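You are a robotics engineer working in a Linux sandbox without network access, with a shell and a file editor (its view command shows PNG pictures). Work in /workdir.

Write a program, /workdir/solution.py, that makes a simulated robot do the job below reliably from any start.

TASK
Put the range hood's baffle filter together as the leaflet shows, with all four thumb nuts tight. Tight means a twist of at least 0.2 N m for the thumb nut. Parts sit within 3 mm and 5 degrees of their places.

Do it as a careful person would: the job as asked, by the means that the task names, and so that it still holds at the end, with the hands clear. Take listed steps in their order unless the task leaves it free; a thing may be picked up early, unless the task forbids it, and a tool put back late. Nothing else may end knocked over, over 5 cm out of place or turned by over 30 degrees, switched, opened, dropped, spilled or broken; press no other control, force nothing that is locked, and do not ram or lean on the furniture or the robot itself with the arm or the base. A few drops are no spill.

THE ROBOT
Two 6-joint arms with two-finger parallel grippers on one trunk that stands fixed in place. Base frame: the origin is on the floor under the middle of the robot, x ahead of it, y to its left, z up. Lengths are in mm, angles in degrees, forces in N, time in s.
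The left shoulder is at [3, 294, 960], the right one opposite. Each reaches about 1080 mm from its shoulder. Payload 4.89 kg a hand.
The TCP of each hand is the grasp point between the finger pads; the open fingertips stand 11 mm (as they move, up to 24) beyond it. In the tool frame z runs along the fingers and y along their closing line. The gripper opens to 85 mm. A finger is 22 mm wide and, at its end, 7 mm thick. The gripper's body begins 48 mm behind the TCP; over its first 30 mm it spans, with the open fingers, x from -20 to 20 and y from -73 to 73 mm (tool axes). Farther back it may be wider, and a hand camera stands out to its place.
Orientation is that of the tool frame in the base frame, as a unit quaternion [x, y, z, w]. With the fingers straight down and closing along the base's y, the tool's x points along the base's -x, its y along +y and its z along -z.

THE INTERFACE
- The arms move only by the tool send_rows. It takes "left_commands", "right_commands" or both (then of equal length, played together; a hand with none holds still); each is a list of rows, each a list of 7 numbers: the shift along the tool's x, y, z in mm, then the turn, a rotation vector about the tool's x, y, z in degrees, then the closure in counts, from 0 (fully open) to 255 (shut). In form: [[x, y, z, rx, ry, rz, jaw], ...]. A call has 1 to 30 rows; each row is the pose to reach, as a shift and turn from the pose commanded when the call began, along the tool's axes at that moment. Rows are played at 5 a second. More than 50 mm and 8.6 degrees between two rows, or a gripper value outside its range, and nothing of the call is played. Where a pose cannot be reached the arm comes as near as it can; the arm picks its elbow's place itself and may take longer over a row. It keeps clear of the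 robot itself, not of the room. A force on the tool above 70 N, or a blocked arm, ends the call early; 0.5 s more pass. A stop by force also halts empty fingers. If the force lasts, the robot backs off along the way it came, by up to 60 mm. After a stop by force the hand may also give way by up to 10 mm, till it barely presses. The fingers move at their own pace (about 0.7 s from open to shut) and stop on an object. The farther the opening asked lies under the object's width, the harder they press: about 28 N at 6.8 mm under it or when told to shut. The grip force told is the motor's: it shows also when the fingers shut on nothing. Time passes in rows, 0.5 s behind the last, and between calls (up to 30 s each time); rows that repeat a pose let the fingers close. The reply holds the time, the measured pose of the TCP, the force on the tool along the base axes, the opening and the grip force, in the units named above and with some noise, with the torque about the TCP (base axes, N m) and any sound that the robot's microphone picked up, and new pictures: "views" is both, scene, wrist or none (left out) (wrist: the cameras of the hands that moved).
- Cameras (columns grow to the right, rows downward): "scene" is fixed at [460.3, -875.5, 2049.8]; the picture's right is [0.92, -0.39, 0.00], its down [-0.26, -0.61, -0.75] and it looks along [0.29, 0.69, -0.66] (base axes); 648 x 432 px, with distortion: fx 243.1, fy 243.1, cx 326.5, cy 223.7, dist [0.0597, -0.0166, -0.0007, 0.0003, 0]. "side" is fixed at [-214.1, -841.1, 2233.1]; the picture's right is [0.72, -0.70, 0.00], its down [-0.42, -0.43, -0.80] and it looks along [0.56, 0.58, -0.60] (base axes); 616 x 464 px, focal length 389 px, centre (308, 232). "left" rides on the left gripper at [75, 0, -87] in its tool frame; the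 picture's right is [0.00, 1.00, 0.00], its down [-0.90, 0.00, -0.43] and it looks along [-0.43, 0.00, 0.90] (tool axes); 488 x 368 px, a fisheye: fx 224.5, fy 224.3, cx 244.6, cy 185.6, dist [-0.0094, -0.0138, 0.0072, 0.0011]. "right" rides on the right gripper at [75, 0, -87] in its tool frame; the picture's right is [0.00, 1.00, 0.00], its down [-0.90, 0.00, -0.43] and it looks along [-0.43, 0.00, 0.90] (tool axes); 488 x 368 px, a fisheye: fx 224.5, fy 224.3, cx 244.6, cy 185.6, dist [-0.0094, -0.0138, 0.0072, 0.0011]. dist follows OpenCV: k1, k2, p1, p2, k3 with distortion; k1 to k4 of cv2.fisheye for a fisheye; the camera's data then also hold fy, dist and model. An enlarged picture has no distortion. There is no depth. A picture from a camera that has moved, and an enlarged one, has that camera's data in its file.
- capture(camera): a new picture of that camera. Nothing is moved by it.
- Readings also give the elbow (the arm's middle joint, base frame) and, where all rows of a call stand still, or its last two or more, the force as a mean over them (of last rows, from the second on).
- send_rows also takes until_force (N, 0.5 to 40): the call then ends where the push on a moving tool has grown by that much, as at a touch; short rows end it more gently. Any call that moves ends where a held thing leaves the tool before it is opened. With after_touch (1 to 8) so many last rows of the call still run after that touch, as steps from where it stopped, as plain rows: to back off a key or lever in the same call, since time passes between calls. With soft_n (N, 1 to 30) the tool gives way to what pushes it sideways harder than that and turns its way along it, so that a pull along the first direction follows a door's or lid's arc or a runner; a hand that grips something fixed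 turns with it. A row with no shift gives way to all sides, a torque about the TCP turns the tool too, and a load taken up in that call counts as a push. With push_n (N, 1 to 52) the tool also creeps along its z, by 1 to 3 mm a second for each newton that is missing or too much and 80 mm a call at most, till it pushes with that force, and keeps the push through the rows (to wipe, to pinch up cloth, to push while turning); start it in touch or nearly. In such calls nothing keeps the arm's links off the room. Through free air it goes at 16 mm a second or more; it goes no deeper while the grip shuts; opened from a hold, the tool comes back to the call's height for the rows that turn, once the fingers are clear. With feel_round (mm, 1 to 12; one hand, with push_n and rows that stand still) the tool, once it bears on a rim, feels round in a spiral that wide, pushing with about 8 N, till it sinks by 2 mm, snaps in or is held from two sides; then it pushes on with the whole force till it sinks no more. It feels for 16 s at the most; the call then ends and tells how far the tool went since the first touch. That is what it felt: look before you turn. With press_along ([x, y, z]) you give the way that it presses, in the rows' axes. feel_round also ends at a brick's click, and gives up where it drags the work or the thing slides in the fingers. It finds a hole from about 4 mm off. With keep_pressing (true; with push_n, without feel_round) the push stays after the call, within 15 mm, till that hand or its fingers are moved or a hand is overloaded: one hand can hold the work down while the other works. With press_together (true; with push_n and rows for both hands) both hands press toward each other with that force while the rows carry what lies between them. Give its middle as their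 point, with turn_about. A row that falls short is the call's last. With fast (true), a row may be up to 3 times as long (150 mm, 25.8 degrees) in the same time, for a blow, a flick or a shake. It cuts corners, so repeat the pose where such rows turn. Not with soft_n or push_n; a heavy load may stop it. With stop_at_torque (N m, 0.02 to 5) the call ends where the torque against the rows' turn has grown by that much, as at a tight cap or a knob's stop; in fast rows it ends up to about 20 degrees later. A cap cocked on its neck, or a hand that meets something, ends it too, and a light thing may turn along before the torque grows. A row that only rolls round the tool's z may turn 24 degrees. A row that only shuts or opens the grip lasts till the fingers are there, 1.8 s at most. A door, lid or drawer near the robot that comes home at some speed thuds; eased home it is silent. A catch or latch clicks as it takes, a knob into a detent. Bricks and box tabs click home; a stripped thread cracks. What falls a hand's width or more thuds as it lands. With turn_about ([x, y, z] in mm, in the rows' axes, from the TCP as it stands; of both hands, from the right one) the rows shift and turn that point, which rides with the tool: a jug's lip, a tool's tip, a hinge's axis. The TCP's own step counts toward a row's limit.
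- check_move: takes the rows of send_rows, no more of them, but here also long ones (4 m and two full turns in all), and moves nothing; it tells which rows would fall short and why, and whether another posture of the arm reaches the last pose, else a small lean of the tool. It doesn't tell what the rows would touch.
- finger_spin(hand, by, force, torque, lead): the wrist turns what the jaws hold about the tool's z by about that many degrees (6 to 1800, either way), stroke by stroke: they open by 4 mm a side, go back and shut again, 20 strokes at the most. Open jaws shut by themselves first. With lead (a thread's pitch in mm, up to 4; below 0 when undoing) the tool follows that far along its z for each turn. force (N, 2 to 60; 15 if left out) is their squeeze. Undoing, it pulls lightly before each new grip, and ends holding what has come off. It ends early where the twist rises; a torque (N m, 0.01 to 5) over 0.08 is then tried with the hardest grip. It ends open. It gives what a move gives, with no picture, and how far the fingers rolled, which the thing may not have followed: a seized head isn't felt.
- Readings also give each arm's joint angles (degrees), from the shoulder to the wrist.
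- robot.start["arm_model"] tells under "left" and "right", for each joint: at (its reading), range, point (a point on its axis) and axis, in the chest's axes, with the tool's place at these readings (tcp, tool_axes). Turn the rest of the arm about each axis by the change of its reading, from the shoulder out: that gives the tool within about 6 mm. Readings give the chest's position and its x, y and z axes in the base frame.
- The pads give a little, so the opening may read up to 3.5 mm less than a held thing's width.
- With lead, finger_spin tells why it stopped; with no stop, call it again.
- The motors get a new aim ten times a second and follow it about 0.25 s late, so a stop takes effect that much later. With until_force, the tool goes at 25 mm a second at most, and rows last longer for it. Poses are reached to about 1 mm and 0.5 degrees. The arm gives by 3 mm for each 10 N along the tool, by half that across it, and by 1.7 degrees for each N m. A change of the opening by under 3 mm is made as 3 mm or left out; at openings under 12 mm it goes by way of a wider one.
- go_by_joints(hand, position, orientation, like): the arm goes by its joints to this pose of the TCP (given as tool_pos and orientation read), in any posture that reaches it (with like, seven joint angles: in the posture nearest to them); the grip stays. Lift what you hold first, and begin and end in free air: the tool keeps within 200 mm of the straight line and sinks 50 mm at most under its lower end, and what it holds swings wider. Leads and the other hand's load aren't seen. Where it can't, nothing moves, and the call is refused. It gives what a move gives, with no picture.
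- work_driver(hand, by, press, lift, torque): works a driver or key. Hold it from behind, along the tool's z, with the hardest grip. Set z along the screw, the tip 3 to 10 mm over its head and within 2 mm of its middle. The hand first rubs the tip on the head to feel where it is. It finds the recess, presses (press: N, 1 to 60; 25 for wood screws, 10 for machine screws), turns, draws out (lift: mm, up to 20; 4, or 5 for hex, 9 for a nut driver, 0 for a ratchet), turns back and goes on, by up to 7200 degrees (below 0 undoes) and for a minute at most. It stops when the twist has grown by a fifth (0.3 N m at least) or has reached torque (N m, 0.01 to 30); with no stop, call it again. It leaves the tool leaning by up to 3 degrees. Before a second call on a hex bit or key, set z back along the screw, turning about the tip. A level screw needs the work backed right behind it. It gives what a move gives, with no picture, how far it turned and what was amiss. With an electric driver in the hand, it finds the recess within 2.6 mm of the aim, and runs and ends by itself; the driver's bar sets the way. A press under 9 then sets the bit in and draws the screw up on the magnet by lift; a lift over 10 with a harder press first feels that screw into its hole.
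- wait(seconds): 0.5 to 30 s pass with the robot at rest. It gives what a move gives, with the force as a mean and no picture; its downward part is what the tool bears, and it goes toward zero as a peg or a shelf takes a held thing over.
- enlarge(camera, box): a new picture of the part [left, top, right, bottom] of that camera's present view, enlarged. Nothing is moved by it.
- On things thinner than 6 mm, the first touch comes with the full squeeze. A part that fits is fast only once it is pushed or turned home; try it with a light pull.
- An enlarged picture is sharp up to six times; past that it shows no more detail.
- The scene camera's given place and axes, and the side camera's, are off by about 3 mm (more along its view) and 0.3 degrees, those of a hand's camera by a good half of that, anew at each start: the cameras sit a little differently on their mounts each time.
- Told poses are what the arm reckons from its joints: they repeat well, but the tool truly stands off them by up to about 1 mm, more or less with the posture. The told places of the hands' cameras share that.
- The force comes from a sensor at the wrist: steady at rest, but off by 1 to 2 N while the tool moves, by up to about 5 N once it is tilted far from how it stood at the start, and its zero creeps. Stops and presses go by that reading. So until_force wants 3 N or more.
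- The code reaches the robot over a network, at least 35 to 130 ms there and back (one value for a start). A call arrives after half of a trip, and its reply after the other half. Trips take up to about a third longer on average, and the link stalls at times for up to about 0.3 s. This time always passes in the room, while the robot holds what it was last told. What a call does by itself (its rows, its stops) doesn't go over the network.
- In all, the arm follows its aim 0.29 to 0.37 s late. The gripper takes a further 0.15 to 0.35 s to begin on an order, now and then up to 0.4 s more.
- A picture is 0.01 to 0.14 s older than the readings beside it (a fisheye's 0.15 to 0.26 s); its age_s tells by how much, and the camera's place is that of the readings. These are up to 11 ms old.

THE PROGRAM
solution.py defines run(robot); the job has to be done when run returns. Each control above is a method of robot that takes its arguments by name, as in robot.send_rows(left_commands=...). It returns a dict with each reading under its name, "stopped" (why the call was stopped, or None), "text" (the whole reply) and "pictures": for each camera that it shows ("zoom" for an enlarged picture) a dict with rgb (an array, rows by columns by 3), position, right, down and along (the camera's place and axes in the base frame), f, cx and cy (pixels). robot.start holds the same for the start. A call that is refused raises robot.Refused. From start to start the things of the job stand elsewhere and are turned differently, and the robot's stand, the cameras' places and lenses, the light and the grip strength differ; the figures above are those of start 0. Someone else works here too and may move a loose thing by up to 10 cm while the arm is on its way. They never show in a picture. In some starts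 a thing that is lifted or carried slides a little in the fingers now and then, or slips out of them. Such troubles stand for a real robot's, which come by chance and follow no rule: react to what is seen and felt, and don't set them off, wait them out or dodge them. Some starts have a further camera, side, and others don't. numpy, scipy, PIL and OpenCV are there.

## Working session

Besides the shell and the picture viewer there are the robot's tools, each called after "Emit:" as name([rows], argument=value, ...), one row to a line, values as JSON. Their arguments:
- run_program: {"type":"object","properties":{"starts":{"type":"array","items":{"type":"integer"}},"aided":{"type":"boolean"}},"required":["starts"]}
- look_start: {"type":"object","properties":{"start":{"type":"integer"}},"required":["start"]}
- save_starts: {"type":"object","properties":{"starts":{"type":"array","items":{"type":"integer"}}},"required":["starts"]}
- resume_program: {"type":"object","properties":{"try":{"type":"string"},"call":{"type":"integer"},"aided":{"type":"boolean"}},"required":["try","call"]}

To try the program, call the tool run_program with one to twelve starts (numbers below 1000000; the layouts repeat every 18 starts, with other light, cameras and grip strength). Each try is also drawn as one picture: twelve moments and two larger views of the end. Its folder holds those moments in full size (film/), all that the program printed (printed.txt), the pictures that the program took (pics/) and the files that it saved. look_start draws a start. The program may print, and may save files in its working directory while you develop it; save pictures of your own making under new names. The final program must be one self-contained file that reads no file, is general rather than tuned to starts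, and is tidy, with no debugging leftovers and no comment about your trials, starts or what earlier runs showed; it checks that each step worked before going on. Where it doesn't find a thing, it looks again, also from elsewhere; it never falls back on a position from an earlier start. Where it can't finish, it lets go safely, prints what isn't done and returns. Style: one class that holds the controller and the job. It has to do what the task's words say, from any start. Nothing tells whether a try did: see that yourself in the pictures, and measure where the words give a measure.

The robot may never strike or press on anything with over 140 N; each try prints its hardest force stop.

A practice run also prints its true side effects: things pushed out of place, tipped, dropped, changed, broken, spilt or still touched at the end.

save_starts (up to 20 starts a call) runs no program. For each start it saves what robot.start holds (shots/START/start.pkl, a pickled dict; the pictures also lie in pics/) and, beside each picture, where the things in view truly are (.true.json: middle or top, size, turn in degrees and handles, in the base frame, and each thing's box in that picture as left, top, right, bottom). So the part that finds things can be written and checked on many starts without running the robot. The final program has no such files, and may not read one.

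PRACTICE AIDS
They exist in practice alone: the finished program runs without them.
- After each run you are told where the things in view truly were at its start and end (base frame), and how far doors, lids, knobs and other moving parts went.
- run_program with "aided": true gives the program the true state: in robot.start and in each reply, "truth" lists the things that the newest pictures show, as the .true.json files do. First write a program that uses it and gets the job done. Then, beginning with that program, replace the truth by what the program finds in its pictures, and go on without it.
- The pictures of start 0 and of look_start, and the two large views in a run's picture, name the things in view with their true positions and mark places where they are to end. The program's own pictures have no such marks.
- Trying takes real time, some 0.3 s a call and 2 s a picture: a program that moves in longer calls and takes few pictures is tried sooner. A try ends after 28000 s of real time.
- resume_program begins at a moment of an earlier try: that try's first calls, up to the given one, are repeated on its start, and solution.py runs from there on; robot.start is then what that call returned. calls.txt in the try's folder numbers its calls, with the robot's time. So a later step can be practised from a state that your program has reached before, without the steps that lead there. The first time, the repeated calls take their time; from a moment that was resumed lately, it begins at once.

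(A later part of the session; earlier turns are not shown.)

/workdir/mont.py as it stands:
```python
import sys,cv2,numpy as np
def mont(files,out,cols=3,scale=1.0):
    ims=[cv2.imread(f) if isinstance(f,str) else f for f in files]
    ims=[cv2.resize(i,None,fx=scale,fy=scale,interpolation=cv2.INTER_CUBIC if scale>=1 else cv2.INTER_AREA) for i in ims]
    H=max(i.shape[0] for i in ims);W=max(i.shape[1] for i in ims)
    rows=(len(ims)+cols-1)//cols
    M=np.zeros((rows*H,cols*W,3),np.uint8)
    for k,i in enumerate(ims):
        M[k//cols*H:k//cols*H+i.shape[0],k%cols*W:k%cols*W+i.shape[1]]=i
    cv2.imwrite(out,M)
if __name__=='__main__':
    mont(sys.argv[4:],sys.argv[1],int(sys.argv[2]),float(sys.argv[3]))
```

```bash
cd /workdir && sed -n 1,420p job.py
```

```text
# ---------------------------------------------------------------- the job

USUAL_TABLE = 740.0
CARRY = 62.0  # a carried part's underside, over the table
HOVER = 125.0  # the TCP over the table, for a close look
SQUEEZE = 8.0  # how far under a part's width the jaws are told to go
TIP_CLEARANCE = {"trough": 6.0, "cover": 6.0, "bar": 1.8, "nut": 3.5}  # the fingertips over the held part's underside
ENTRY = {"trough": 36.0, "cover": 36.0, "bar": 52.0, "nut": 52.0}  # a part's underside over the table while it is lined up
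TOP_SPOT = {"trough": (-30, 0, 1.8), "cover": (-22, 0, 15), "bar": (-46, 0, 9), "nut": (0, 0, 15)}  # where a seated part is felt
NUDGES = ((0, 0), (0.9, 0), (-0.9, 0), (0, 1), (0, -1))  # shifts with which a part that catches is tried again
THREAD_PITCH, THREAD_START, TIGHT = 1.0, 6.0, 0.35  # the thread begins that far over the nut's seat; the twist is in N m
STROKE = 192  # degrees
PARKED = {"left": downward(450, 350, 1050), "right": downward(520, -480, 1030)}
LOOKOUTS = [("right", downward(780, -180, 1000, 0, 5)), ("right", downward(780, -480, 1000, 0, 5)),
            ("right", downward(900, -480, 960, 0, 15)), ("left", downward(760, 110, 1000, 0, 5)),
            ("left", downward(840, 110, 980, 0, 20))]
MORE_LOOKOUTS = [("right", downward(640, y, 980)) for y in (-600, -350, -100, 120)] + [("right", downward(850, -300, 960, 0, 12))]
MAP_CORNER, MAP_CELLS = np.array([300.0, -950.0]), (800, 520)
CLUTTER_HEIGHT = 150.0
SURE = 0.75  # the outline score from which a find counts as one of the filter's parts


def map_cells(points):
    """The columns and rows of the table's map at these points."""
    return np.clip(np.rint((points[..., :2] - MAP_CORNER) / CELL), 0, np.array(MAP_CELLS[::-1]) - 1).astype(np.int32)


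def grip_on(kind, offset=0.0, pitch=0.0, skew=0.0):
    """A tool pose that holds a part across its width, in the part's frame: offset mm from its middle, toward the camera."""
    lean = np.sin(np.radians(pitch))
    tips = downward(11 * lean - offset, 0, TIP_CLEARANCE[kind] + 9 * abs(lean), skew, pitch)
    return moved(tips, (0, 0, -fingertip(SHAPES[kind]["size"][1]), 0, 0, 0))


def seating_grips(kind):
    """The (offset, pitch) with which a part can be put on its seat."""
    if kind == "nut":
        return [(0, 0)]
    if kind == "bar":
        return [(46, 0)]
    return list(itertools.product((0, 22), (0, 6, 12)))


def seats_with(frame, seat, grip, stretch=0.987):
    """Whether the right hand reaches a seat of the frame with this grip."""
    return reaches("right", raised(frame @ seat, CARRY - seat[2, 3]) @ grip, stretch)


class FilterAssembly:
    """Finds the baffle filter's parts with the hand cameras and puts them together, step by step."""

    def __init__(self, robot):
        self.robot = robot
        self.reply = robot.start
        self.aim = {hand: self.tool(hand) for hand in ARM_BASE}
        self.opening = {hand: WIDE_OPEN for hand in ARM_BASE}
        self.mount = {hand: np.eye(4) for hand in ARM_BASE}
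        self.table = USUAL_TABLE
        self.frame = None
        self.loose = []
        self.seated = []
        self.bare = np.zeros(MAP_CELLS, np.uint8)
        self.work_area = None

    # ------------------------------------------------------------ moving

    def tool(self, hand):
        return pose(self.reply[f"{hand}_tool_pos"], Rotation.from_quat(self.reply[f"{hand}_orientation"]).as_matrix())

    def width(self, hand):
        return self.reply[f"{hand}_gripper_width"]

    def take_reply(self, hand, reply):
        """Go on from where a call has left the hand."""
        self.reply = reply
        self.aim[hand], self.opening[hand] = self.tool(hand), min(self.width(hand), WIDE_OPEN)

    def move(self, hand, *targets, opening=None, pace=40.0, hold=0, **options):
        """Take the tool along straight lines through the targets, pace mm a row. Tells whether nothing stopped it."""
        if opening is not None:
            self.opening[hand] = float(np.clip(opening, 0, WIDE_OPEN))
        stances = [stance_of(self.aim[hand])]
        for target in targets:
            change = stance_of(target) - stances[-1]
            count = int(np.ceil(max(np.linalg.norm(change[:3]) / pace, np.linalg.norm(change[3:]) / 7.5)))
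            stances += list(stances[-1] + change * np.linspace(0, 1, count + 1)[1:, None])
        path = [downward(*stance) for stance in stances[1:] + stances[-1:] * max(hold, len(stances) == 1)]
        pieces = np.array_split(path, int(np.ceil(len(path) / 30)))
        for piece in pieces:
            rows = [[*map(float, step_between(self.aim[hand], where)), jaw_counts(self.opening[hand])] for where in piece]
            shown = {} if piece is pieces[-1] else {"views": "none"}
            self.reply = self.robot.send_rows(**{f"{hand}_commands": rows, **options, **shown})
            miss = step_between(piece[-1], self.tool(hand))
            log('  move', hand, stance_of(piece[-1]).round(1), 'miss', miss.round(2), 'F', self.reply[hand + '_contact_force'], 'T', self.reply[hand + '_torque'], 'w', self.width(hand), self.reply[hand + '_gripper_force'], self.reply['stopped'], self.reply['clock'], sounds(self.reply))  #DEV
            if self.reply["stopped"] or np.linalg.norm(miss[:3]) > 5:
                self.aim[hand] = self.tool(hand)
                return False
            loaded = np.linalg.norm(self.reply[f"{hand}_contact_force"]) > 3.5
            self.aim[hand] = moved(piece[-1], (0 if loaded else 0.3) * miss)
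        return True

    def set_jaws(self, hand, opening):
        self.move(hand, opening=opening, hold=3)

    def rise(self, hand, height, **options):
        """Go straight up until the TCP is that high over the table, drawing in where the arm's reach asks for it."""
        above = raised(self.aim[hand], max(0.0, self.table + height - self.aim[hand][2, 3]))
        return self.move(hand, drawn_in(hand, above), **options)

    def travel(self, hand, target, **options):
        """Go to the target at the greater of both heights; long ways keep to the near side of the frame's middle."""
        other = "left" if hand == "right" else "right"
        if apart(self.aim[other], PARKED[other]) > 20:
            self.move(other, *self.way(other, PARKED[other]))
        return self.move(hand, *self.way(hand, target), **options)

    def way(self, hand, target):
        ends = [self.aim[hand].copy(), target.copy()]
        height = max(end[2, 3] for end in ends)
        for end in ends:
            end[2, 3] = height
            if self.frame is not None and apart(self.aim[hand], target) > 150:
                end[0, 3] = min(end[0, 3], self.frame[0, 3])
        lifted = raised(self.aim[hand], height - self.aim[hand][2, 3])
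        return [drawn_in(hand, where) for where in [lifted, *ends, raised(target, height - target[2, 3])]] + [target]

    def lower(self, hand, target, pace=5.0, force=6.0):
        """Go to the target, but no farther than a touch. Tells how far over the target the tool ended."""
        self.move(hand, target, pace=pace, until_force=force)
        return self.tool(hand)[2, 3] - target[2, 3]

    def feel(self, spot):
        """Touch down with shut fingers. Tells how far over the spot they met something, 10 mm under it at the most."""
        tool = spot @ downward(0, 0, fingertip(0))
        self.travel("right", raised(tool, max(14, self.table + STUD_TIP + 10 - spot[2, 3])), opening=0, hold=3)
        excess = self.lower("right", raised(tool, 8)) + 8
        if excess < 9.5:
            excess = self.lower("right", raised(tool, -10), pace=1.0, force=5) - 10
        log('feel', round(excess, 2))  #DEV
        self.rise("right", 100)
        return excess

    # ------------------------------------------------------------ looking

    def view(self, hand):
        """The picture of the last reply, or a new one."""
        if hand not in (self.reply.get("pictures") or {}):
            self.move(hand, hold=2, views="wrist")
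        view = make_view(self.reply["pictures"][hand], self.tool(hand), self.width(hand), self.mount[hand])
        keep_view(self, view, self.reply["pictures"][hand])  #DEV
        return view

    def look_from(self, hand, where, **options):
        self.travel(hand, drawn_in(hand, where), hold=2, views="wrist", **options)
        return self.view(hand)

    def fitted(self):
        """The seated parts, as pairs of kind and pose."""
        return [(kind, self.frame @ seat) for kind, seat in self.seated]

    def adopt_frame(self, where):
        self.frame = level(*where[:2, 3], self.table, wrapped(yaw_of(where), 180))

    def follow_frame(self, view, held=(), reach=5.0):
        """Refine the frame's pose. Tells whether the frame is still about where it was."""
        solids = [*self.fitted(), *held]
        found = fit_lying(view, "frame", self.frame, reach, solids)
        if held and np.all(np.abs(step_between(self.frame, found["pose"])[[0, 1, 5]]) < (2, 2, 0.8)):
            log('  frame free', round(found['quality'], 2), step_between(self.frame, found['pose']).round(2))  #DEV
            found = fit(view, "frame", self.frame, (1.5, 1.5, 0, 0, 0, 0), (2, 2, 0.3, 0.03, 0.03, 0.02), solids)
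        log('  frame', round(found['quality'], 2), step_between(self.frame, found['pose']).round(2), fits=[found])  #DEV
        if found["quality"] > 0.4:
            self.adopt_frame(found["pose"])
        return found["quality"] > 0.4

    def take_stock(self, view, held=()):
        """Bring the frame's place, the list of loose parts and the map of the table up to date with a picture."""
        flat = top_view(view, self.table + 12, held)
        outlines = sorted(find_outlines(flat, OUTLINES) + find_discs(flat), reverse=True)
        for score, _, x, y, yaw in [outline for outline in outlines if outline[1] == "frame"][:1]:
            guess = level(x, y, self.table, yaw)
            if self.frame is None or apart(guess, self.frame) > 12 or abs(wrapped(yaw - yaw_of(self.frame), 180)) > 5:
                found = fit_lying(view, "frame", guess, 8, held, sink=2)
                log('  frame outline', round(score, 2), round(found['quality'], 2), show(found['pose']), fits=[found])  #DEV
                if found["quality"] > 0.4 and score > 0.6:
                    self.adopt_frame(found["pose"])
        taken = [] if self.frame is None else [footprint("frame", self.frame)]
        self.loose = [part for part in self.loose if not self.shows_wood(view, flat, part)]
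        for outline in outlines:
            part = None if outline[1] == "frame" else self.identify(view, outline, taken, held)
            if part:
                taken.append(footprint(part["kind"], part["pose"]))
                rivals = [old for old in self.loose if overlap(footprint(old["kind"], old["pose"]), taken[-1]) > 0.3]
                if all(part["score"] > old["score"] - 0.12 for old in rivals):
                    self.loose = [old for old in self.loose if not any(old is rival for rival in rivals)] + [part]
        self.map_table(view, held)

    def identify(self, view, outline, taken, held):
        """The part that an outline belongs to, if any."""
        score, kind, x, y, yaw = outline
        guess = level(x, y, self.table, yaw)
        if any(overlap(footprint("cover" if kind == "channel" else kind, guess), other) > 0.3 for other in taken):
            return None
        if kind == "channel":
            holes = shows_holes(view, fit_lying(view, "cover", guess, 7, held, sink=2)["pose"])
            if holes is None:
                return None
            kind = "cover" if holes else "trough"
        found = fit_lying(view, kind, guess, 7, held, sink=2)
        log('  seen', kind, round(score, 2), round(found['quality'], 2), show(found['pose']), fits=[found])  #DEV
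        if found["quality"] < 0.3:
            return None
        return {"kind": kind, "pose": level(*found["pose"][:2, 3], self.table, yaw_of(found["pose"])), "score": score, "view": view}

    def shows_wood(self, view, flat, part):
        """Whether the picture shows bare table where the part was."""
        half = SHAPES[part["kind"]]["size"] * (0.35, 0.2, 0)
        points = apply(part["pose"], box_points([(-half, half)], 7))
        column, row = np.rint((points[:, :2] - flat["points"][0, 0, :2]) / CELL).astype(int).T
        inside = (np.minimum(column, row) >= 0) & (np.maximum(column, row) < len(flat["seen"]))
        cells = row[inside], column[inside]
        return np.sum(flat["seen"][cells] & (flat["foreign"][cells] < 0.2)) > 0.4 * len(points)

    def map_table(self, view, held):
        """Mark the table as bare where the picture shows wood or one of the filter's own parts."""
        flat = top_view(view, self.table, held)
        column, row = map_cells(flat["points"][flat["seen"] & (flat["foreign"] < 0.3) & ~flat["gaudy"]]).T
        self.bare[row, column] = 1
        for part in self.loose:
            cv2.fillConvexPoly(self.bare, map_cells(footprint(part["kind"], part["pose"], 8)), 1)
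        if self.frame is not None:
            cv2.fillConvexPoly(self.bare, map_cells(footprint("frame", self.frame, 12)), 1)

    def survey(self, lookouts, until=lambda: False):
        """Look over the table from these places, or until what is sought has been found."""
        for hand, where in lookouts:
            if until():
                return
            self.take_stock(self.look_from(hand, where, opening=WIDE_OPEN))

    def find_frame(self):
        """Look for the frame where it was, and then all over the table."""
        for hand, where in [("right", self.over_frame()), *LOOKOUTS, *MORE_LOOKOUTS]:
            view = self.look_from(hand, where, opening=WIDE_OPEN)
            self.take_stock(view)
            if self.follow_frame(view, reach=10):
                return
        raise RuntimeError("the frame was not found again")

    # ------------------------------------------------------------ getting ready

    def prepare(self):
        """Find everything, feel the table's height and learn how the right hand's camera sits."""
        self.survey(LOOKOUTS)
        self.survey(MORE_LOOKOUTS, until=lambda: self.frame is not None)
        if self.frame is None:
            raise RuntimeError("the frame was not found")
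        outlines = [footprint(part["kind"], part["pose"]) for part in self.loose if part["score"] > SURE]
        self.work_area = cv2.convexHull(np.vstack([footprint("frame", self.frame), *outlines]))
        if not any(self.feel_table() and self.calibrate() for _ in range(4)):
            raise RuntimeError("the frame could not be measured")

    def over_frame(self, turn=0.0, height=140.0):
        return downward(self.frame[0, 3] - 20, self.frame[1, 3], self.table + height, yaw_of(self.frame) + turn)

    def feel_table(self):
        """Touch the table through the empty frame."""
        self.take_stock(self.look_from("right", self.over_frame(), opening=WIDE_OPEN))
        excess = self.feel(self.frame @ level(0, -40, 0))
        if abs(excess) > 7:
            return False
        self.table += excess
        for where in [self.frame] + [part["pose"] for part in self.loose]:
            where[2, 3] = self.table
        return True

    def calibrate(self):
        """Find the camera mount with which views of the frame, from different sides, agree."""
        views = [self.look_from("right", self.over_frame(turn, height), opening=WIDE_OPEN)
                 for turn, height in ((-70, 140), (70, 110), (0, 140), (0, 70))]
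        state = np.zeros(9)

        def unpack(values):
            return moved(self.frame, (*values[:2], 0, 0, 0, values[2])), moved(np.eye(4), values[3:])

        def misses(values):
            frame, mount = unpack(values)
            across = [np.sum((project({**view, "camera": view["told"] @ mount}, apply(frame, found["points"])) - found["pixels"])
                             * found["normal"], 1) * np.sqrt(found["weight"]) for view, found in zip(views, fits)]
            return np.concatenate([*across, values[3:] / (2, 2, 2, 0.2, 0.2, 0.2)])

        for reach, sink in ((7, 4), (2, 1), (0.5, 0.3)):
            frame, mount = unpack(state)
            fits = [fit_lying({**view, "camera": view["told"] @ mount}, "frame", frame, reach, sink=sink) for view in views]
            if min(found["quality"] for found in fits) < 0.3:
                return False
            state = least_squares(misses, state, loss="soft_l1", x_scale="jac", max_nfev=20).x
            log('calib', state.round(2), [round(found['quality'], 2) for found in fits], [step_between(frame, found['pose']).round(2)[[0, 1, 2, 5]] for found in fits])  #DEV
        if max(apart(found["pose"], frame) for found in fits) > 0.8:
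            return False
        self.frame, self.mount["right"] = unpack(state)
        return True

    # ------------------------------------------------------------ choosing grips

    def height_maps(self, without=None):
        """How high things stand on the table, grown sideways by a tight and by a wide margin."""
        clutter = cv2.morphologyEx(1 - self.bare, cv2.MORPH_OPEN, np.ones((5, 5), np.uint8))
        heights = clutter.astype(np.float32) * CLUTTER_HEIGHT
        solids = [("frame", self.frame), *self.fitted(), *((part["kind"], part["pose"]) for part in self.loose if part is not without)]
        tops = [apply(where, [(low[0], low[1], high[2]), (high[0], low[1], high[2]), high, (low[0], high[1], high[2])])
                for kind, where in solids for low, high in SHAPES[kind]["boxes"]]
        for top in sorted(tops, key=lambda corners: corners[:, 2].max()):
            cv2.fillConvexPoly(heights, map_cells(top), float(top[:, 2].max() - self.table))
        return [cv2.dilate(heights, cv2.getStructuringElement(cv2.MORPH_ELLIPSE, (size, size))) for size in (3, 13)]

    def crowding(self, maps, points):
        """A cost for how far these points reach into things on the table, or come close to them."""
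        column, row = map_cells(points).T
        tight, wide = (np.clip(heights[row, column] - np.maximum(points[:, 2] - self.table, 0), 0, None) for heights in maps)
        return 10 * np.sum(np.minimum(tight / 5, 1)) + 0.3 * np.sum(np.minimum(wide / 5, 1))

    def plan_pick(self, part, seat):
        """The best way to take a part: one that goes straight to the seat, or else one that brings it nearer."""
        kind, (length, width, _) = part["kind"], SHAPES[part["kind"]]["size"]
        maps = self.height_maps(without=part)
        turns = range(0, 360, 15) if kind == "nut" else (0, 180)
        offsets = (0,) if kind == "nut" else (0, 22, 46, -22, -46, 58, -58)
        skews = (0,) if kind == "nut" else (0, 20, -20)
        plans = []
        for hand, turn, offset, pitch, skew in itertools.product(ARM_BASE, turns, offsets, range(0, 37, 3), skews):
            lying = moved(part["pose"], (0, 0, 0, 0, 0, turn))
            tool = lying @ grip_on(kind, offset, pitch, skew)
            if not reaches(hand, tool):
                continue
            grip = grip_on(kind, offset, pitch)
            direct = hand == "right" and not skew and (offset, pitch) in seating_grips(kind) and seats_with(self.frame, seat, grip)
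            opening = width + (8 if not skew else 20)
            cost = (60 * (not direct) + pitch * (1.0 if hand == "right" else 1.5) + 0.2 * abs(offset) + 1.5 * abs(skew)
                    + 0.05 * abs(yaw_of(tool)) + self.crowding(maps, apply(tool, hand_points(opening))))
            plans.append({"cost": cost, "hand": hand, "part": part, "kind": kind, "tool": tool, "grip": grip,
                          "opening": opening, "direct": direct,
                          "how": (turn, offset, pitch, skew),  #DEV
                          })
        return min(plans, key=lambda plan: plan["cost"], default=None)

    def plan_next(self, kind, seat):
        """The best pick among the loose parts of a kind; looks over the table again if none is known."""
        def known():
            return [part for part in self.loose if part["kind"] == kind and part["score"] > SURE]

        self.survey(sorted(LOOKOUTS + MORE_LOOKOUTS, key=lambda place: apart(place[1], self.aim["right"])), until=known)
        plans = [plan for plan in (self.plan_pick(part, seat) for part in known()) if plan]
        if not plans:
            raise RuntimeError(f"no {kind} was found within reach")
        return min(plans, key=lambda plan: plan["cost"] + 0.03 * apart(plan["tool"], self.frame))

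    # ------------------------------------------------------------ taking and moving parts

    def holds(self, plan):
        return -5 < self.width(plan["hand"]) - SHAPES[plan["kind"]]["size"][1] < 3

    def carry_height(self, plan):
        return CARRY + plan["grip"][2, 3]

    def close_in(self, plan, seat):
        """Look at the planned part from close above. Gives the plan made anew from that picture, if the part is still there."""
        hand, old = plan["hand"], plan["part"]
        x, y, _, yaw, pitch = stance_of(plan["tool"])
        back = 60 * np.tan(np.radians(pitch))
        view = self.look_from(hand, level(x, y, self.table, yaw) @ downward(-back, 0, HOVER, 0, pitch), opening=WIDE_OPEN)
        old["score"] = 0.5
        self.take_stock(view)
        self.loose = [part for part in self.loose if part is not old]
        for part in self.loose:
            if part["view"] is view and part["kind"] == old["kind"] and part["score"] > SURE and apart(part["pose"], old["pose"]) < 25:
                plan = self.plan_pick(part, seat)
                if plan and plan["hand"] == hand:
                    return plan
        return None

    def still_there(self, plan):
        """Whether the part lies under the fingers as planned."""
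        lying = plan["part"]["pose"]
        found = fit_lying(self.view(plan["hand"]), plan["kind"], lying, 4, sink=1)
        log('  under', round(found['quality'], 2), step_between(lying, found['pose']).round(2), fits=[found])  #DEV
        return found["quality"] > 0.3 and abs(step_between(lying, found["pose"])[1]) < 3.5

    def pick(self, plan):
        """Take the part and lift it. Tells whether the hand holds it."""
        hand, tool = plan["hand"], plan["tool"]
        log('pick', hand, plan['kind'], plan['how'], plan['direct'], round(plan['cost'], 1), show(plan['part']['pose']))  #DEV
        self.travel(hand, drawn_in(hand, raised(tool, 55)), opening=plan["opening"])
        self.move(hand, drawn_in(hand, raised(tool, 22)), pace=15, hold=2, views="wrist")
        if self.still_there(plan) and self.lower(hand, tool) < 2.5:
            self.set_jaws(hand, SHAPES[plan["kind"]]["size"][1] - SQUEEZE)
            if self.holds(plan):
                self.loose = [part for part in self.loose if part is not plan["part"]]
                self.rise(hand, self.carry_height(plan), pace=15)
                return self.holds(plan)
            self.set_jaws(hand, plan["opening"])
        self.rise(hand, HOVER)
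        return False

    def find_in_hand(self, plan, view):
        """Correct the grip by the picture, as the part may have slid between the pads."""
        guess = view["tool"] @ np.linalg.inv(plan["grip"])
        found = fit(view, plan["kind"], guess, (7, 0, 4, 0, 8, 0), (5, 0.5, 3, 0.3, 5, 0.5))
        log('  held free', round(found['quality'], 2), step_between(guess, found['pose']).round(2))  #DEV
        unslid = fit(view, plan["kind"], guess, (2, 0, 0, 0, 0, 0), (5, 0.5, 0.05, 0.1, 0.03, 0.5))
        slight = np.all(np.abs(step_between(guess, found["pose"])[[0, 2, 4]]) < (3, 3, 8 if plan["kind"] == "nut" else 1.5))
        if unslid["quality"] > (0.9 if slight else 1.0) * found["quality"]:
            found = unslid
        log('  held', round(found['quality'], 2), round(unslid['quality'], 2), step_between(guess, found['pose']).round(2), fits=[found])  #DEV
        if found["quality"] > 0.3:
            plan["grip"] = np.linalg.inv(found["pose"]) @ view["tool"]
        return found["quality"] > 0.3

    def free_spot(self, plan):
        """A clear place near the held part where it can be put down, and from which it can go straight to the frame."""
```

```bash
cd /workdir && sed -n 421,900p job.py
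```

```text
        hand, kind, grip = plan["hand"], plan["kind"], plan["grip"]
        maps, (length, width, height) = self.height_maps(), SHAPES[kind]["size"]
        regrip = grip_on(kind, *seating_grips(kind)[0])
        points = np.vstack([box_points([[(-length / 2, -width / 2, 0), (length / 2, width / 2, 0)]], 8),
                            *(apply(tool, hand_points(width + 14)) for tool in (grip, regrip))])
        here = self.aim[hand] @ np.linalg.inv(grip)
        (left, top), (right, bottom) = self.work_area.min((0, 1)), self.work_area.max((0, 1))
        spots = []
        for x, y, yaw in itertools.product(np.arange(left, right, 16), np.arange(top, bottom, 16), (0, 30, -30, 85, -85)):
            spot = level(x, y, self.table, yaw)
            inside = all(cv2.pointPolygonTest(self.work_area, tuple(map(float, corner)), True) > -5 for corner in footprint(kind, spot))
            if inside and reaches(hand, spot @ grip, 0.97) and reaches("right", spot @ regrip, 0.96):
                cost = 3 * self.crowding(maps, apply(spot, points)) + 0.05 * apart(spot, here) + 0.05 * abs(yaw)
                spots.append((cost, len(spots), spot))
        log('spot', min(spots)[0], show(min(spots)[2]))  #DEV
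        return min(spots)[2] if spots else None

    def put_down(self, plan):
        """Lay the held part on a free spot of the table."""
        hand, kind = plan["hand"], plan["kind"]
        spot = self.free_spot(plan)
        tool = spot @ plan["grip"]
        self.travel(hand, drawn_in(hand, raised(tool, CARRY)), pace=30)
        if self.holds(plan):
            self.move(hand, raised(tool, 22), pace=15)
            self.lower(hand, raised(tool, -2), pace=3, force=5)
            self.loose.append({"kind": kind, "pose": spot, "score": 0.8, "view": None})
        self.set_jaws(hand, SHAPES[kind]["size"][1] + 10)
        self.rise(hand, HOVER)

    # ------------------------------------------------------------ seating parts

    def line_up(self, plan, seat, height):
        """Bring the held part over its seat, that high over the table, and measure it and the frame there."""
        target = raised(self.frame @ seat, height - seat[2, 3]) @ plan["grip"]
        view = self.look_from("right", target, pace=30)
        if not self.holds(plan) or not self.find_in_hand(plan, view):
            return False
        return self.follow_frame(view, [(plan["kind"], view["tool"] @ np.linalg.inv(plan["grip"]))])

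    def enter(self, plan, seat):
        """Lower the held part into its seat, as far as the fingers fit beside its neighbours. Tells whether it went in."""
        kind = plan["kind"]
        beside = any(other == kind and apart(at, seat) < 50 for other, at in self.seated)
        for nudge in NUDGES:
            if not self.line_up(plan, seat, ENTRY[kind]):
                return False
            home = self.frame @ seat @ level(*nudge, 0) @ plan["grip"]
            ribs = apply(plan["grip"], [(x, 0, fingertip(self.width("right")) - RIB_SETBACK) for x in (-7, 7)])
            gap = max(SHAPES[kind]["size"][2] - ribs[:, 2].min(), 0) if beside else 0
            self.move("right", raised(home, ENTRY[kind] - seat[2, 3]), hold=1)
            short = self.lower("right", raised(home, gap or -1.5), pace=1.5) + (gap or -1.5)
            log('insert', kind, nudge, 'gap', round(gap, 2), 'short', round(short, 2), step_between(home, self.tool('right')).round(2))  #DEV
            if short < THREAD_START + 1.6 and self.start_thread(plan) if kind == "nut" else short < gap + 2.5:
                return self.holds(plan)
            self.move("right", raised(self.aim["right"], ENTRY[kind] + 8 - seat[2, 3] - short), pace=10)
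        return False

    def start_thread(self, plan):
        """Give the held nut half a turn under a light push. Tells whether it then holds against a light pull."""
        axis = (self.aim["right"] @ np.linalg.inv(plan["grip"]))[:3, 3]
        self.move("right", *(swung(self.aim["right"], axis, -angle) for angle in range(29, 175, 29)), push_n=5)
        height = self.tool("right")[2, 3]
        self.move("right", raised(self.aim["right"], 7), pace=0.6, until_force=4)
        return self.tool("right")[2, 3] < height + 3

    def stroke(self, way, opening, **options):
        """Set the jaws, then roll the tool by STROKE, clockwise or back. Tells whether nothing stopped it."""
        rows = [[0, 0, 0, 0, 0, way * angle, jaw_counts(opening)] for angle in range(0, STROKE + 1, 24)]
        self.take_reply("right", self.robot.send_rows(right_commands=rows, **options))
        log('  stroke', stance_of(self.aim['right']).round(1), self.reply['right_contact_force'], self.reply['right_torque'], self.width('right'), self.reply['stopped'], self.reply['clock'], sounds(self.reply))  #DEV
        return not self.reply["stopped"]

    def screw_down(self, start):
        """Spin a started nut down from this tool pose, with the camera kept on the robot's side. Tells whether it got tight."""
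        width = SHAPES["nut"]["size"][1]
        self.move("right", start)
        for _ in range(int((THREAD_START / THREAD_PITCH - 1) * 360 / STROKE)):
            if not (self.stroke(1, width - 4, stop_at_torque=0.12) and self.stroke(-1, width + 10)):
                break
        self.set_jaws("right", width + 12)
        for _ in range(7):
            self.move("right", start)
            self.take_reply("right", self.robot.finger_spin(hand="right", by=400, lead=THREAD_PITCH, torque=TIGHT))
            log('spin', stance_of(self.aim['right']).round(1), [l for l in self.reply['text'].split('\n') if re.match('clock|fingers|strokes|stopped|right_contact|right_gripper_w', l)], sounds(self.reply))  #DEV
            if self.reply["stopped"]:
                return "torque asked" in self.reply["stopped"]
        return False

    def insert(self, plan, seat):
        """Put the held part on its seat and let go. Tells whether it is then felt at the right height."""
        kind = plan["kind"]
        if not (self.line_up(plan, seat, CARRY) and self.enter(plan, seat)):
            return False
        place = (self.tool("right") @ np.linalg.inv(plan["grip"]))[:3, 3]
        self.set_jaws("right", SHAPES[kind]["size"][1] + (12 if kind == "nut" else 4))
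        fast = kind != "nut" or self.screw_down(level(*place[:2], self.table + seat[2, 3] + 1.5, yaw_of(self.frame @ seat)) @ grip_on(kind))
        self.move("right", raised(self.aim["right"], 32), pace=10)
        return abs(self.feel(self.frame @ seat @ pose(TOP_SPOT[kind]))) < 2.2 and fast

    def pull_frame(self, kind):
        """Pull the frame by its near bar, no farther than the hand needs to reach all seats of this kind."""
        grip = grip_on(kind, *seating_grips(kind)[0])
        way = (ARM_BASE["right"] - self.frame[:3, 3]) * (1, 1, 0)
        goals = []
        for distance, turn in itertools.product(range(8, 160, 4), range(-8, 21, 2)):
            goal = pose(way / np.linalg.norm(way) * distance) @ self.frame @ level(0, 0, 0, turn)
            if all(seats_with(goal, seat, grip, 0.975) for other, seat in STEPS if other == kind):
                bumps = sum(overlap(footprint("frame", goal, 20), footprint(part["kind"], part["pose"])) for part in self.loose)
                goals.append((distance + 1.5 * abs(turn) + 200 * bumps, distance, turn, goal))
        _, _, turn, goal = min(goals)
        handle = STEPS[9][1] @ grip_on("bar", -46 if turn > 5 else 0)
        log('pull', min(goals)[:3], show(goal))  #DEV
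        self.travel("right", raised(self.frame @ handle, 40), opening=22)
        if self.lower("right", self.frame @ handle, pace=3) < 2.5:
            self.set_jaws("right", SHAPES["bar"]["size"][1] - SQUEEZE)
            if self.move("right", goal @ handle, pace=3, until_force=25):
                self.frame = goal
            self.set_jaws("right", 22)
        self.move("right", raised(self.aim["right"], 40), pace=10)

    def bring_within_reach(self, kind, seat):
        for _ in range(4):
            if len(self.seated) < 10 or seats_with(self.frame, seat, grip_on(kind, *seating_grips(kind)[0]), 0.984):
                return
            self.find_frame()
            self.pull_frame(kind)
            self.find_frame()
        raise RuntimeError("the frame could not be brought within reach")

    def fit_part(self, kind, seat):
        for _ in range(14):
            self.bring_within_reach(kind, seat)
            plan = self.close_in(self.plan_next(kind, seat), seat)
            if plan is None or not self.pick(plan):
                continue
            if not plan["direct"]:
                self.put_down(plan)
            elif self.insert(plan, seat):
                self.seated.append((kind, seat))
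                return
            else:
                log('TROUBLE')  #DEV
                if self.holds(plan):
                    self.put_down(plan)
                self.find_frame()
        raise RuntimeError(f"a {kind} could not be seated")

    def assemble(self):
        if not restore(self):  #DEV
          self.prepare()
        for kind, seat in STEPS[len(self.seated):]:
            checkpoint(self)  #DEV
            self.fit_part(kind, seat)
        checkpoint(self)  #DEV
        self.find_frame()


def run(robot):
    job = FilterAssembly(robot)
    try:
        job.assemble()
    except RuntimeError as trouble:
        print(f"Not finished: {trouble}.")
```

```bash
cd /workdir && cat devhooks.py build.py sm.py sv.py xlib.py; ls; ls runs 2>/dev/null | tail -30
```

```text
import pickle, os, re
np.set_printoptions(suppress=True, linewidth=250)
_D = {'n': 0, 'fits': {}, 'job': None}
RESUME = None
def show(w): return np.round(np.r_[w[:3,3],step_between(level(0,0,0,yaw_of(w)),w)[3:5],yaw_of(w)],2)
def sounds(reply):
    return [l for l in reply['text'].split('\n') if re.search('sound|heard|microphone|short', l, re.I)] or ''
def log(*a, fits=None):
    with open('log.txt', 'a') as f: print(re.sub(r' +',' ',re.sub(r'np.float\d+\(([^)]*)\)',r'\1',' '.join(map(str,a)))).replace('the force on the tool changed by as much as was asked; the commanded pose now lies on the row\'s line, as far along as the tool got','TOUCH'), file=f)
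    if fits:
        with open('fits.pkl', 'ab') as f: pickle.dump((_D['n'], a[0], fits), f)
def keep_view(job, view, picture):
    _D['n'] += 1
    os.makedirs('views', exist_ok=True)
    pickle.dump({**view, 'rgb': np.asarray(picture['rgb']), 'truth': job.reply.get('truth'), 'frame': job.frame, 'seated': list(job.seated), 'table': job.table}, open(f"views/{_D['n']:03d}.pkl", 'wb'))
    log(' view', _D['n'])
def checkpoint(job):
    state = {k: v for k, v in job.__dict__.items() if k not in ('robot', 'reply')}
    state['loose'] = [{**p, 'view': None} for p in job.loose]
    pickle.dump(state, open(f"state{len(job.seated)}.pkl", 'wb'))
    log('CHECKPOINT', len(job.seated), 'clock', job.reply['clock'], [(p['kind'], *p['pose'][:2,3].round().astype(int).tolist(), round(float(p['score']),2)) for p in job.loose])
def restore(job):
    if RESUME is None: return False
    job.__dict__.update(pickle.load(open(RESUME, 'rb')))
    return True
import sys,re
mode=sys.argv[1] if len(sys.argv)>1 else 'dev'
core,job=open('/workdir/core.py').read(),open('/workdir/job.py').read()
if mode=='final':
    src=core+'\n\n'+job
    src=''.join(l for l in src.splitlines(True) if '#DEV' not in l)
    src=re.sub(r',\n\s*\}\n','}\n',src) if False else src
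else:
    hooks=open('/workdir/devhooks.py').read()
    if len(sys.argv)>2 and sys.argv[2]!='-': hooks=hooks.replace('RESUME = None',f'RESUME = {sys.argv[2]!r}')
    src=core+'\n\n'+hooks+'\n\n'+job
    if len(sys.argv)>3: src+='\n\n'+open(sys.argv[3]).read()
open('/workdir/solution.py','w').write(src)
compile(src,'solution.py','exec')
import sys,glob,re
for run in sorted(glob.glob(f'/workdir/runs/{sys.argv[1]}*'),key=lambda r:int(r.split('start')[-1])):
    out=[];view=0
    try: L=open(run+'/log.txt').read().split('\n')
    except FileNotFoundError: continue
    for l in L:
        w=l.split()
        if not w: continue
        if w[0]=='view': view=int(w[1])
        if w[0]=='CHECKPOINT': out.append(f'|{w[1]}')
        elif w[0]=='pick': out.append(('L' if w[1]=='left' else '')+('p' if 'True' in l else 'r'))
        elif w[0]=='insert': out.append('i%.0f'%float(re.search(r'short (\S+)',l).group(1)))
        elif w[0]=='TROUBLE': out.append(f'TROUBLE@{view}')
        elif w[0]=='feel' and abs(float(w[1]))>1: out.append('f'+w[1])
        elif w[0]=='pull': out.append('PULL')
        elif w[0]=='spin': out.append('s'+re.search(r'rolled: (\S+?)\.',l).group(1)+('' if 'torque asked' in l else '?'))
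        elif w[0]=='under' and float(w[1])<.4: out.append('u'+w[1])
        elif w[0]=='stroke' and 'None' not in l: out.append('STROKESTOP')
        elif w[0]=='NOTE': out.append('<'+' '.join(w[1:])+f'@{view}>')
        if re.search("sound|heard|microphone",l,re.I): out.append(f'SOUND@{view}')
        if w[0]=='move' and 'None' not in l and 'TOUCH' not in l: out.append(f'STOP@{view}')
    print(run.split('/')[-1],' '.join(out))
"""sv.py run cols scale view... : montage of views with fits"""
import sys
from dev import *
def fits(run):
    out=[]
    try:
        with open(f'{run}/fits.pkl','rb') as f:
            while True: out.append(pickle.load(f))
    except (EOFError,FileNotFoundError): return out
if __name__=='__main__':
    run=glob.glob(f'/workdir/runs/{sys.argv[1]}*')[0]; F=fits(run); ims=[]
    for n in sys.argv[4:]:
        raw=n.endswith('r'); n=int(n.rstrip('r'))
        v=load(f'{run}/views/{n:03d}.pkl')
        ims.append(draw(v,[] if raw else [r for m,t,fs in F if m==n for r in fs],float(sys.argv[3]),n))
    mont(ims,'/workdir/v/a.png',int(sys.argv[2]))
def zoom(job,hand,point,half,name):
    v=job.view(hand); q=project(v,np.array(point,float))
    x=int(np.clip(q[0],half,488-half)); y=int(np.clip(q[1],half,368-half))
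    r=job.robot.enlarge(camera=hand,box=[x-half,y-half,x+half,y+half]); p=r['pictures']['zoom']
    w=make_view(p,job.tool(hand),job.width(hand),job.mount[hand]); w['centre']=w['centre']
    pickle.dump({**w,'rgb':np.asarray(p['rgb'])},open(name+'.pkl','wb'))
def touch(job,where,expect,name):
    t=where@downward(0,0,fingertip(0)); t[2,3]=job.table+expect+fingertip(0)
    job.travel('right',raised(t,70-expect),opening=0,hold=2); job.move('right',raised(t,7))
    job.lower('right',raised(t,-6),pace=0.5,force=3)
    r=job.robot.wait(seconds=0.5)
    log('TOUCH',name,round(r['right_tool_pos'][2]-fingertip(0)-job.table,2),r['right_contact_force'])
    job.rise('right',100)
def brief(r):
    return [l for l in r['text'].split('\n') if not re.match('left|chest|right_elbow|right_ori',l)]
def sync(job,r,name):
    job.reply=r; job.aim['right']=job.tool('right')
    log(name,stance_of(job.aim['right']).round(1),'nutz',round(job.aim['right'][2,3]-job.table-fingertip(27)-3.5,2),' | '.join(brief(r)))
ba.py
ba2.py
build.py
core.py
dev.py
devhooks.py
explib.py
g1.py
g2.py
geo1.py
h1.py
job.py
mont.py
old
pics
runs
shots
sm.py
solution.py
start0
sv.py
t1.py
t2.py
t3.py
t4.py
tr.py
v
vis.py
x1.py
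x2.py
x3.py
x4.py
x5.py
xlib.py
zz.py
006_start17
006_start2
006_start6
006_start9
007_start0
008_start0
009_start0
010_start0
010_start11
010_start4
011_start11
012_start11
013_start11
014_start11
015_start6
016_start4
017_start4
018_start4
019_start1
019_start10
019_start12
019_start13
019_start14
019_start2
019_start3
019_start5
019_start6
019_start7
019_start8
019_start9
```

```bash
cd /workdir && python3 sm.py 019; cat dev.py
```

```text
019_start1 |0 p i0 |1 p i3 |2 p i3 |3 Lr STOP@24 Lr p i4 |4 p i21 i11 i4 |5 p i-0 |6 p i4 |7 p i1 |8 p i2 |9 p i-0 |10 p i-1 |11 p i5 s291 |12 p i6 s285 |13 p i6 s271 |14 r p i5 s285 |15
019_start2 |0 p i0 |1 p i22 i18 i5 |2 p i10 i17 i10 i7 |3 p i12 i7 i4 |4 Lr p u0.07 p i0 |5 p STOP@44 p i1 |6 p i4 |7 p i3 |8 p i3 |9 p i-1 |10 p i0 |11 PULL p i6 s274 |12 p i6 s270 |13 p i6 s273 |14 r p i6 s270 |15
019_start3 |0 p i0 |1 p i3 |2 p i6 |3 p u0.2 p i4 |4 Lr p STOP@33 TROUBLE@34 p i3 |5 p i-0 |6 p i3 |7 p i2 |8 p i2 |9 p i0 |10 p STOP@61 p STOP@64 p i-1 |11 PULL p i6 s290 |12 p i7 s280 |13 p i6 s265 |14 p i6 s279 |15
019_start5 |0 p i0 |1 p i4 |2 p i4 |3 Lr p u0.11 Lr STOP@28 STOP@29 p i6 |4 Lr u0.37 Lr STOP@36 STOP@37 Lr Lr STOP@40 STOP@41 Lr u0.38 Lr STOP@48 STOP@49 Lr u0.37 p i14 i14 i15 i9 i9 TROUBLE@59 p i10 i11 i12 i15 i17 TROUBLE@68 p i11 i13 i14 i9 i11 TROUBLE@77
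019_start6 |0 p i0 |1 p i10 i11 i10 i11 i8 |2 p i4 |3 p i3 |4 Lr p i4 |5 p i0 |6 p i2 |7 p i3 |8 p i3 |9 p i-0 |10 PULL p i-2 |11 PULL p i6 s400? s400? s400? s400? s400? s400? s400? TROUBLE@74 p u0.08 p i15 i15 i15 i15 i15 TROUBLE@86 p i15 i15 i15 i15 i15 TROUBLE@95 p i15 i15 i15 i15 i15 TROUBLE@104 p i14 i14 i14 i14 i14 TROUBLE@113 p i15 i14 i15 i15 i15 TROUBLE@122 p i15 i15 i15 i15 i15 TROUBLE@131 p i15 i15 i15 i15 i15 TROUBLE@140 p i15 i15 i15 i15 i15 TROUBLE@149 p i15 i15 i15 i15 i15 TROUBLE@158 p i15 i15 i15 i15 i15 TROUBLE@167 p i15 i15 i15 i15 i14 TROUBLE@176
019_start7 |0 p i11 i1 |1 p i4 |2 p i11 i7 |3 p i3 |4 Lr p i3 |5 p i7 i1 |6 p i3 |7 p i3 |8 p u0.15 p i3 |9 p i-0 |10 p i-2 |11 PULL p i6 s274 |12 p i6 s271 |13 p i6 s274 |14 p i5 s270 |15
019_start8 |0 p i0 |1 p i7 |2 p i3 |3 Lr p i4 |4 Lr p i11 i11 i10 i16 i8 |5 p i-0 |6 p i3 |7 p i3 |8 p i3 |9 p i-0 |10 p i-1 |11 PULL PULL p i5 s400? s278 |12 p i6 s400? s400? s274 |13 p i5 s400? s400? s400? s246 |14 p i6 s400? s400? s400? s274 |15
019_start9 |0 p i-0 |1 p i4 |2 p i3 |3 p i11 i17 i5 |4 Lr p i4 |5 p i1 |6 p i4 |7 p i3 |8 p i3 |9 p i-0 |10 p i-1 |11 p i7 s275 |12 p i5 s272 |13 p i6 s275 |14 r u0.09 r p i6 s283 |15
019_start10 |0 p i0 |1 p i4 |2 p i22 i3 |3 p i4 |4 Lr p i4 |5 p i-0 |6 p i3 |7 p i1 |8 p i3 |9 p i-0 |10 p i1 |11 p i6 s292 |12 p i7 s282 |13 r STOP@67 r p i6 s267 |14 r p i6 s282 |15
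019_start12 |0 p i0 |1 p i3 |2 p i1 |3 p i3 |4 Lr p i4 |5 p i1 |6 p i3 |7 p i3 |8 p i1 |9 p i-1 |10 p i4 i10 i21 i18 i22 TROUBLE@60 p i18 i19 i18 i18 i19 TROUBLE@73 p i-1 |11 PULL p STOP@82 p i6 s289 |12 p i7 s273 f-1.1 |13 p i6 s279 |14 r p i6 s273 |15
019_start13 |0 p i1 |1 p i4 |2 p i17 i10 i8 |3 p i9 i1 |4 Lr Lr Lr Lr Lr Lr Lr Lr Lr Lr Lr Lr Lr Lr
019_start14 |0 p i0 |1 p i3 |2 p i14 i10 i8 |3 p i3 |4 Lr p i3 |5 p i0 |6 p i2 |7 p i4 |8 p i3 |9 p i-1 |10 p i-1 |11 p i6 s400? s257 |12 p i7 s272 |13 p i6 s400? s258 |14 p i6 s272 |15
import pickle,json,glob,numpy as np,cv2
from core import *
from mont import mont
c,s=np.cos(np.radians(25.46)),np.sin(np.radians(25.46))
CAM=pose((75,0,-87),np.array([[0,1,0],[-c,0,-s],[-s,0,c]]).T)
def load(f,opening=85,mount=np.eye(4)):
    if f.endswith('.pkl'): p=pickle.load(open(f,'rb'))
    else:
        p=json.load(open(f[:-4]+'.json')); p['rgb']=cv2.imread(f)[...,::-1].copy()
    if 'camera' in p and 'told' in p:
        p['raw']=p['rgb']; p['rgb']=cv2.GaussianBlur(np.asarray(p["rgb"], np.float32), (0, 0), 0.7); return p
    v=make_view(p,np.eye(4),opening,mount); v['tool']=v['told']@np.linalg.inv(CAM); v['truth']=p.get('truth'); v['raw']=p['rgb']; return v
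def draw(v,fits,scale=2,label=None):
    im=cv2.resize(v['raw'][...,::-1],None,fx=scale,fy=scale,interpolation=cv2.INTER_CUBIC)
    for r in fits:
        if r is None or 'points' not in r: continue
        for q,sc in zip((project(v,apply(r['pose'],r['points']))+.5)*scale-.5,r['score']):
            cv2.circle(im,(int(q[0]*8),int(q[1]*8)),6,(0,255,0) if sc>.2 else (0,0,255),-1,cv2.LINE_AA,3)
    if label: cv2.putText(im,str(label),(5,18),0,.6,(0,255,255),2)
    return im
KIND={'filter frame':'frame','grease trough':'trough','baffle cover':'cover','clamp bar':'bar','thumb nut':'nut'}
def truth(s):
    T={}
    for f in glob.glob(f'/workdir/shots/{s%18}/pics/*.true.json'):
        for t in json.load(open(f))['things']:
            k=KIND[t['name']]; T[(k,tuple(t['centre']))]=(k,level(*t['centre'][:2],740,t['yaw']+(0 if k=='bar' else 90)))
    return list(T.values())
def show(w): return np.round(np.r_[w[:3,3],step_between(level(0,0,0,yaw_of(w)),w)[3:5],yaw_of(w)],2)
np.set_printoptions(suppress=True,linewidth=200)
```

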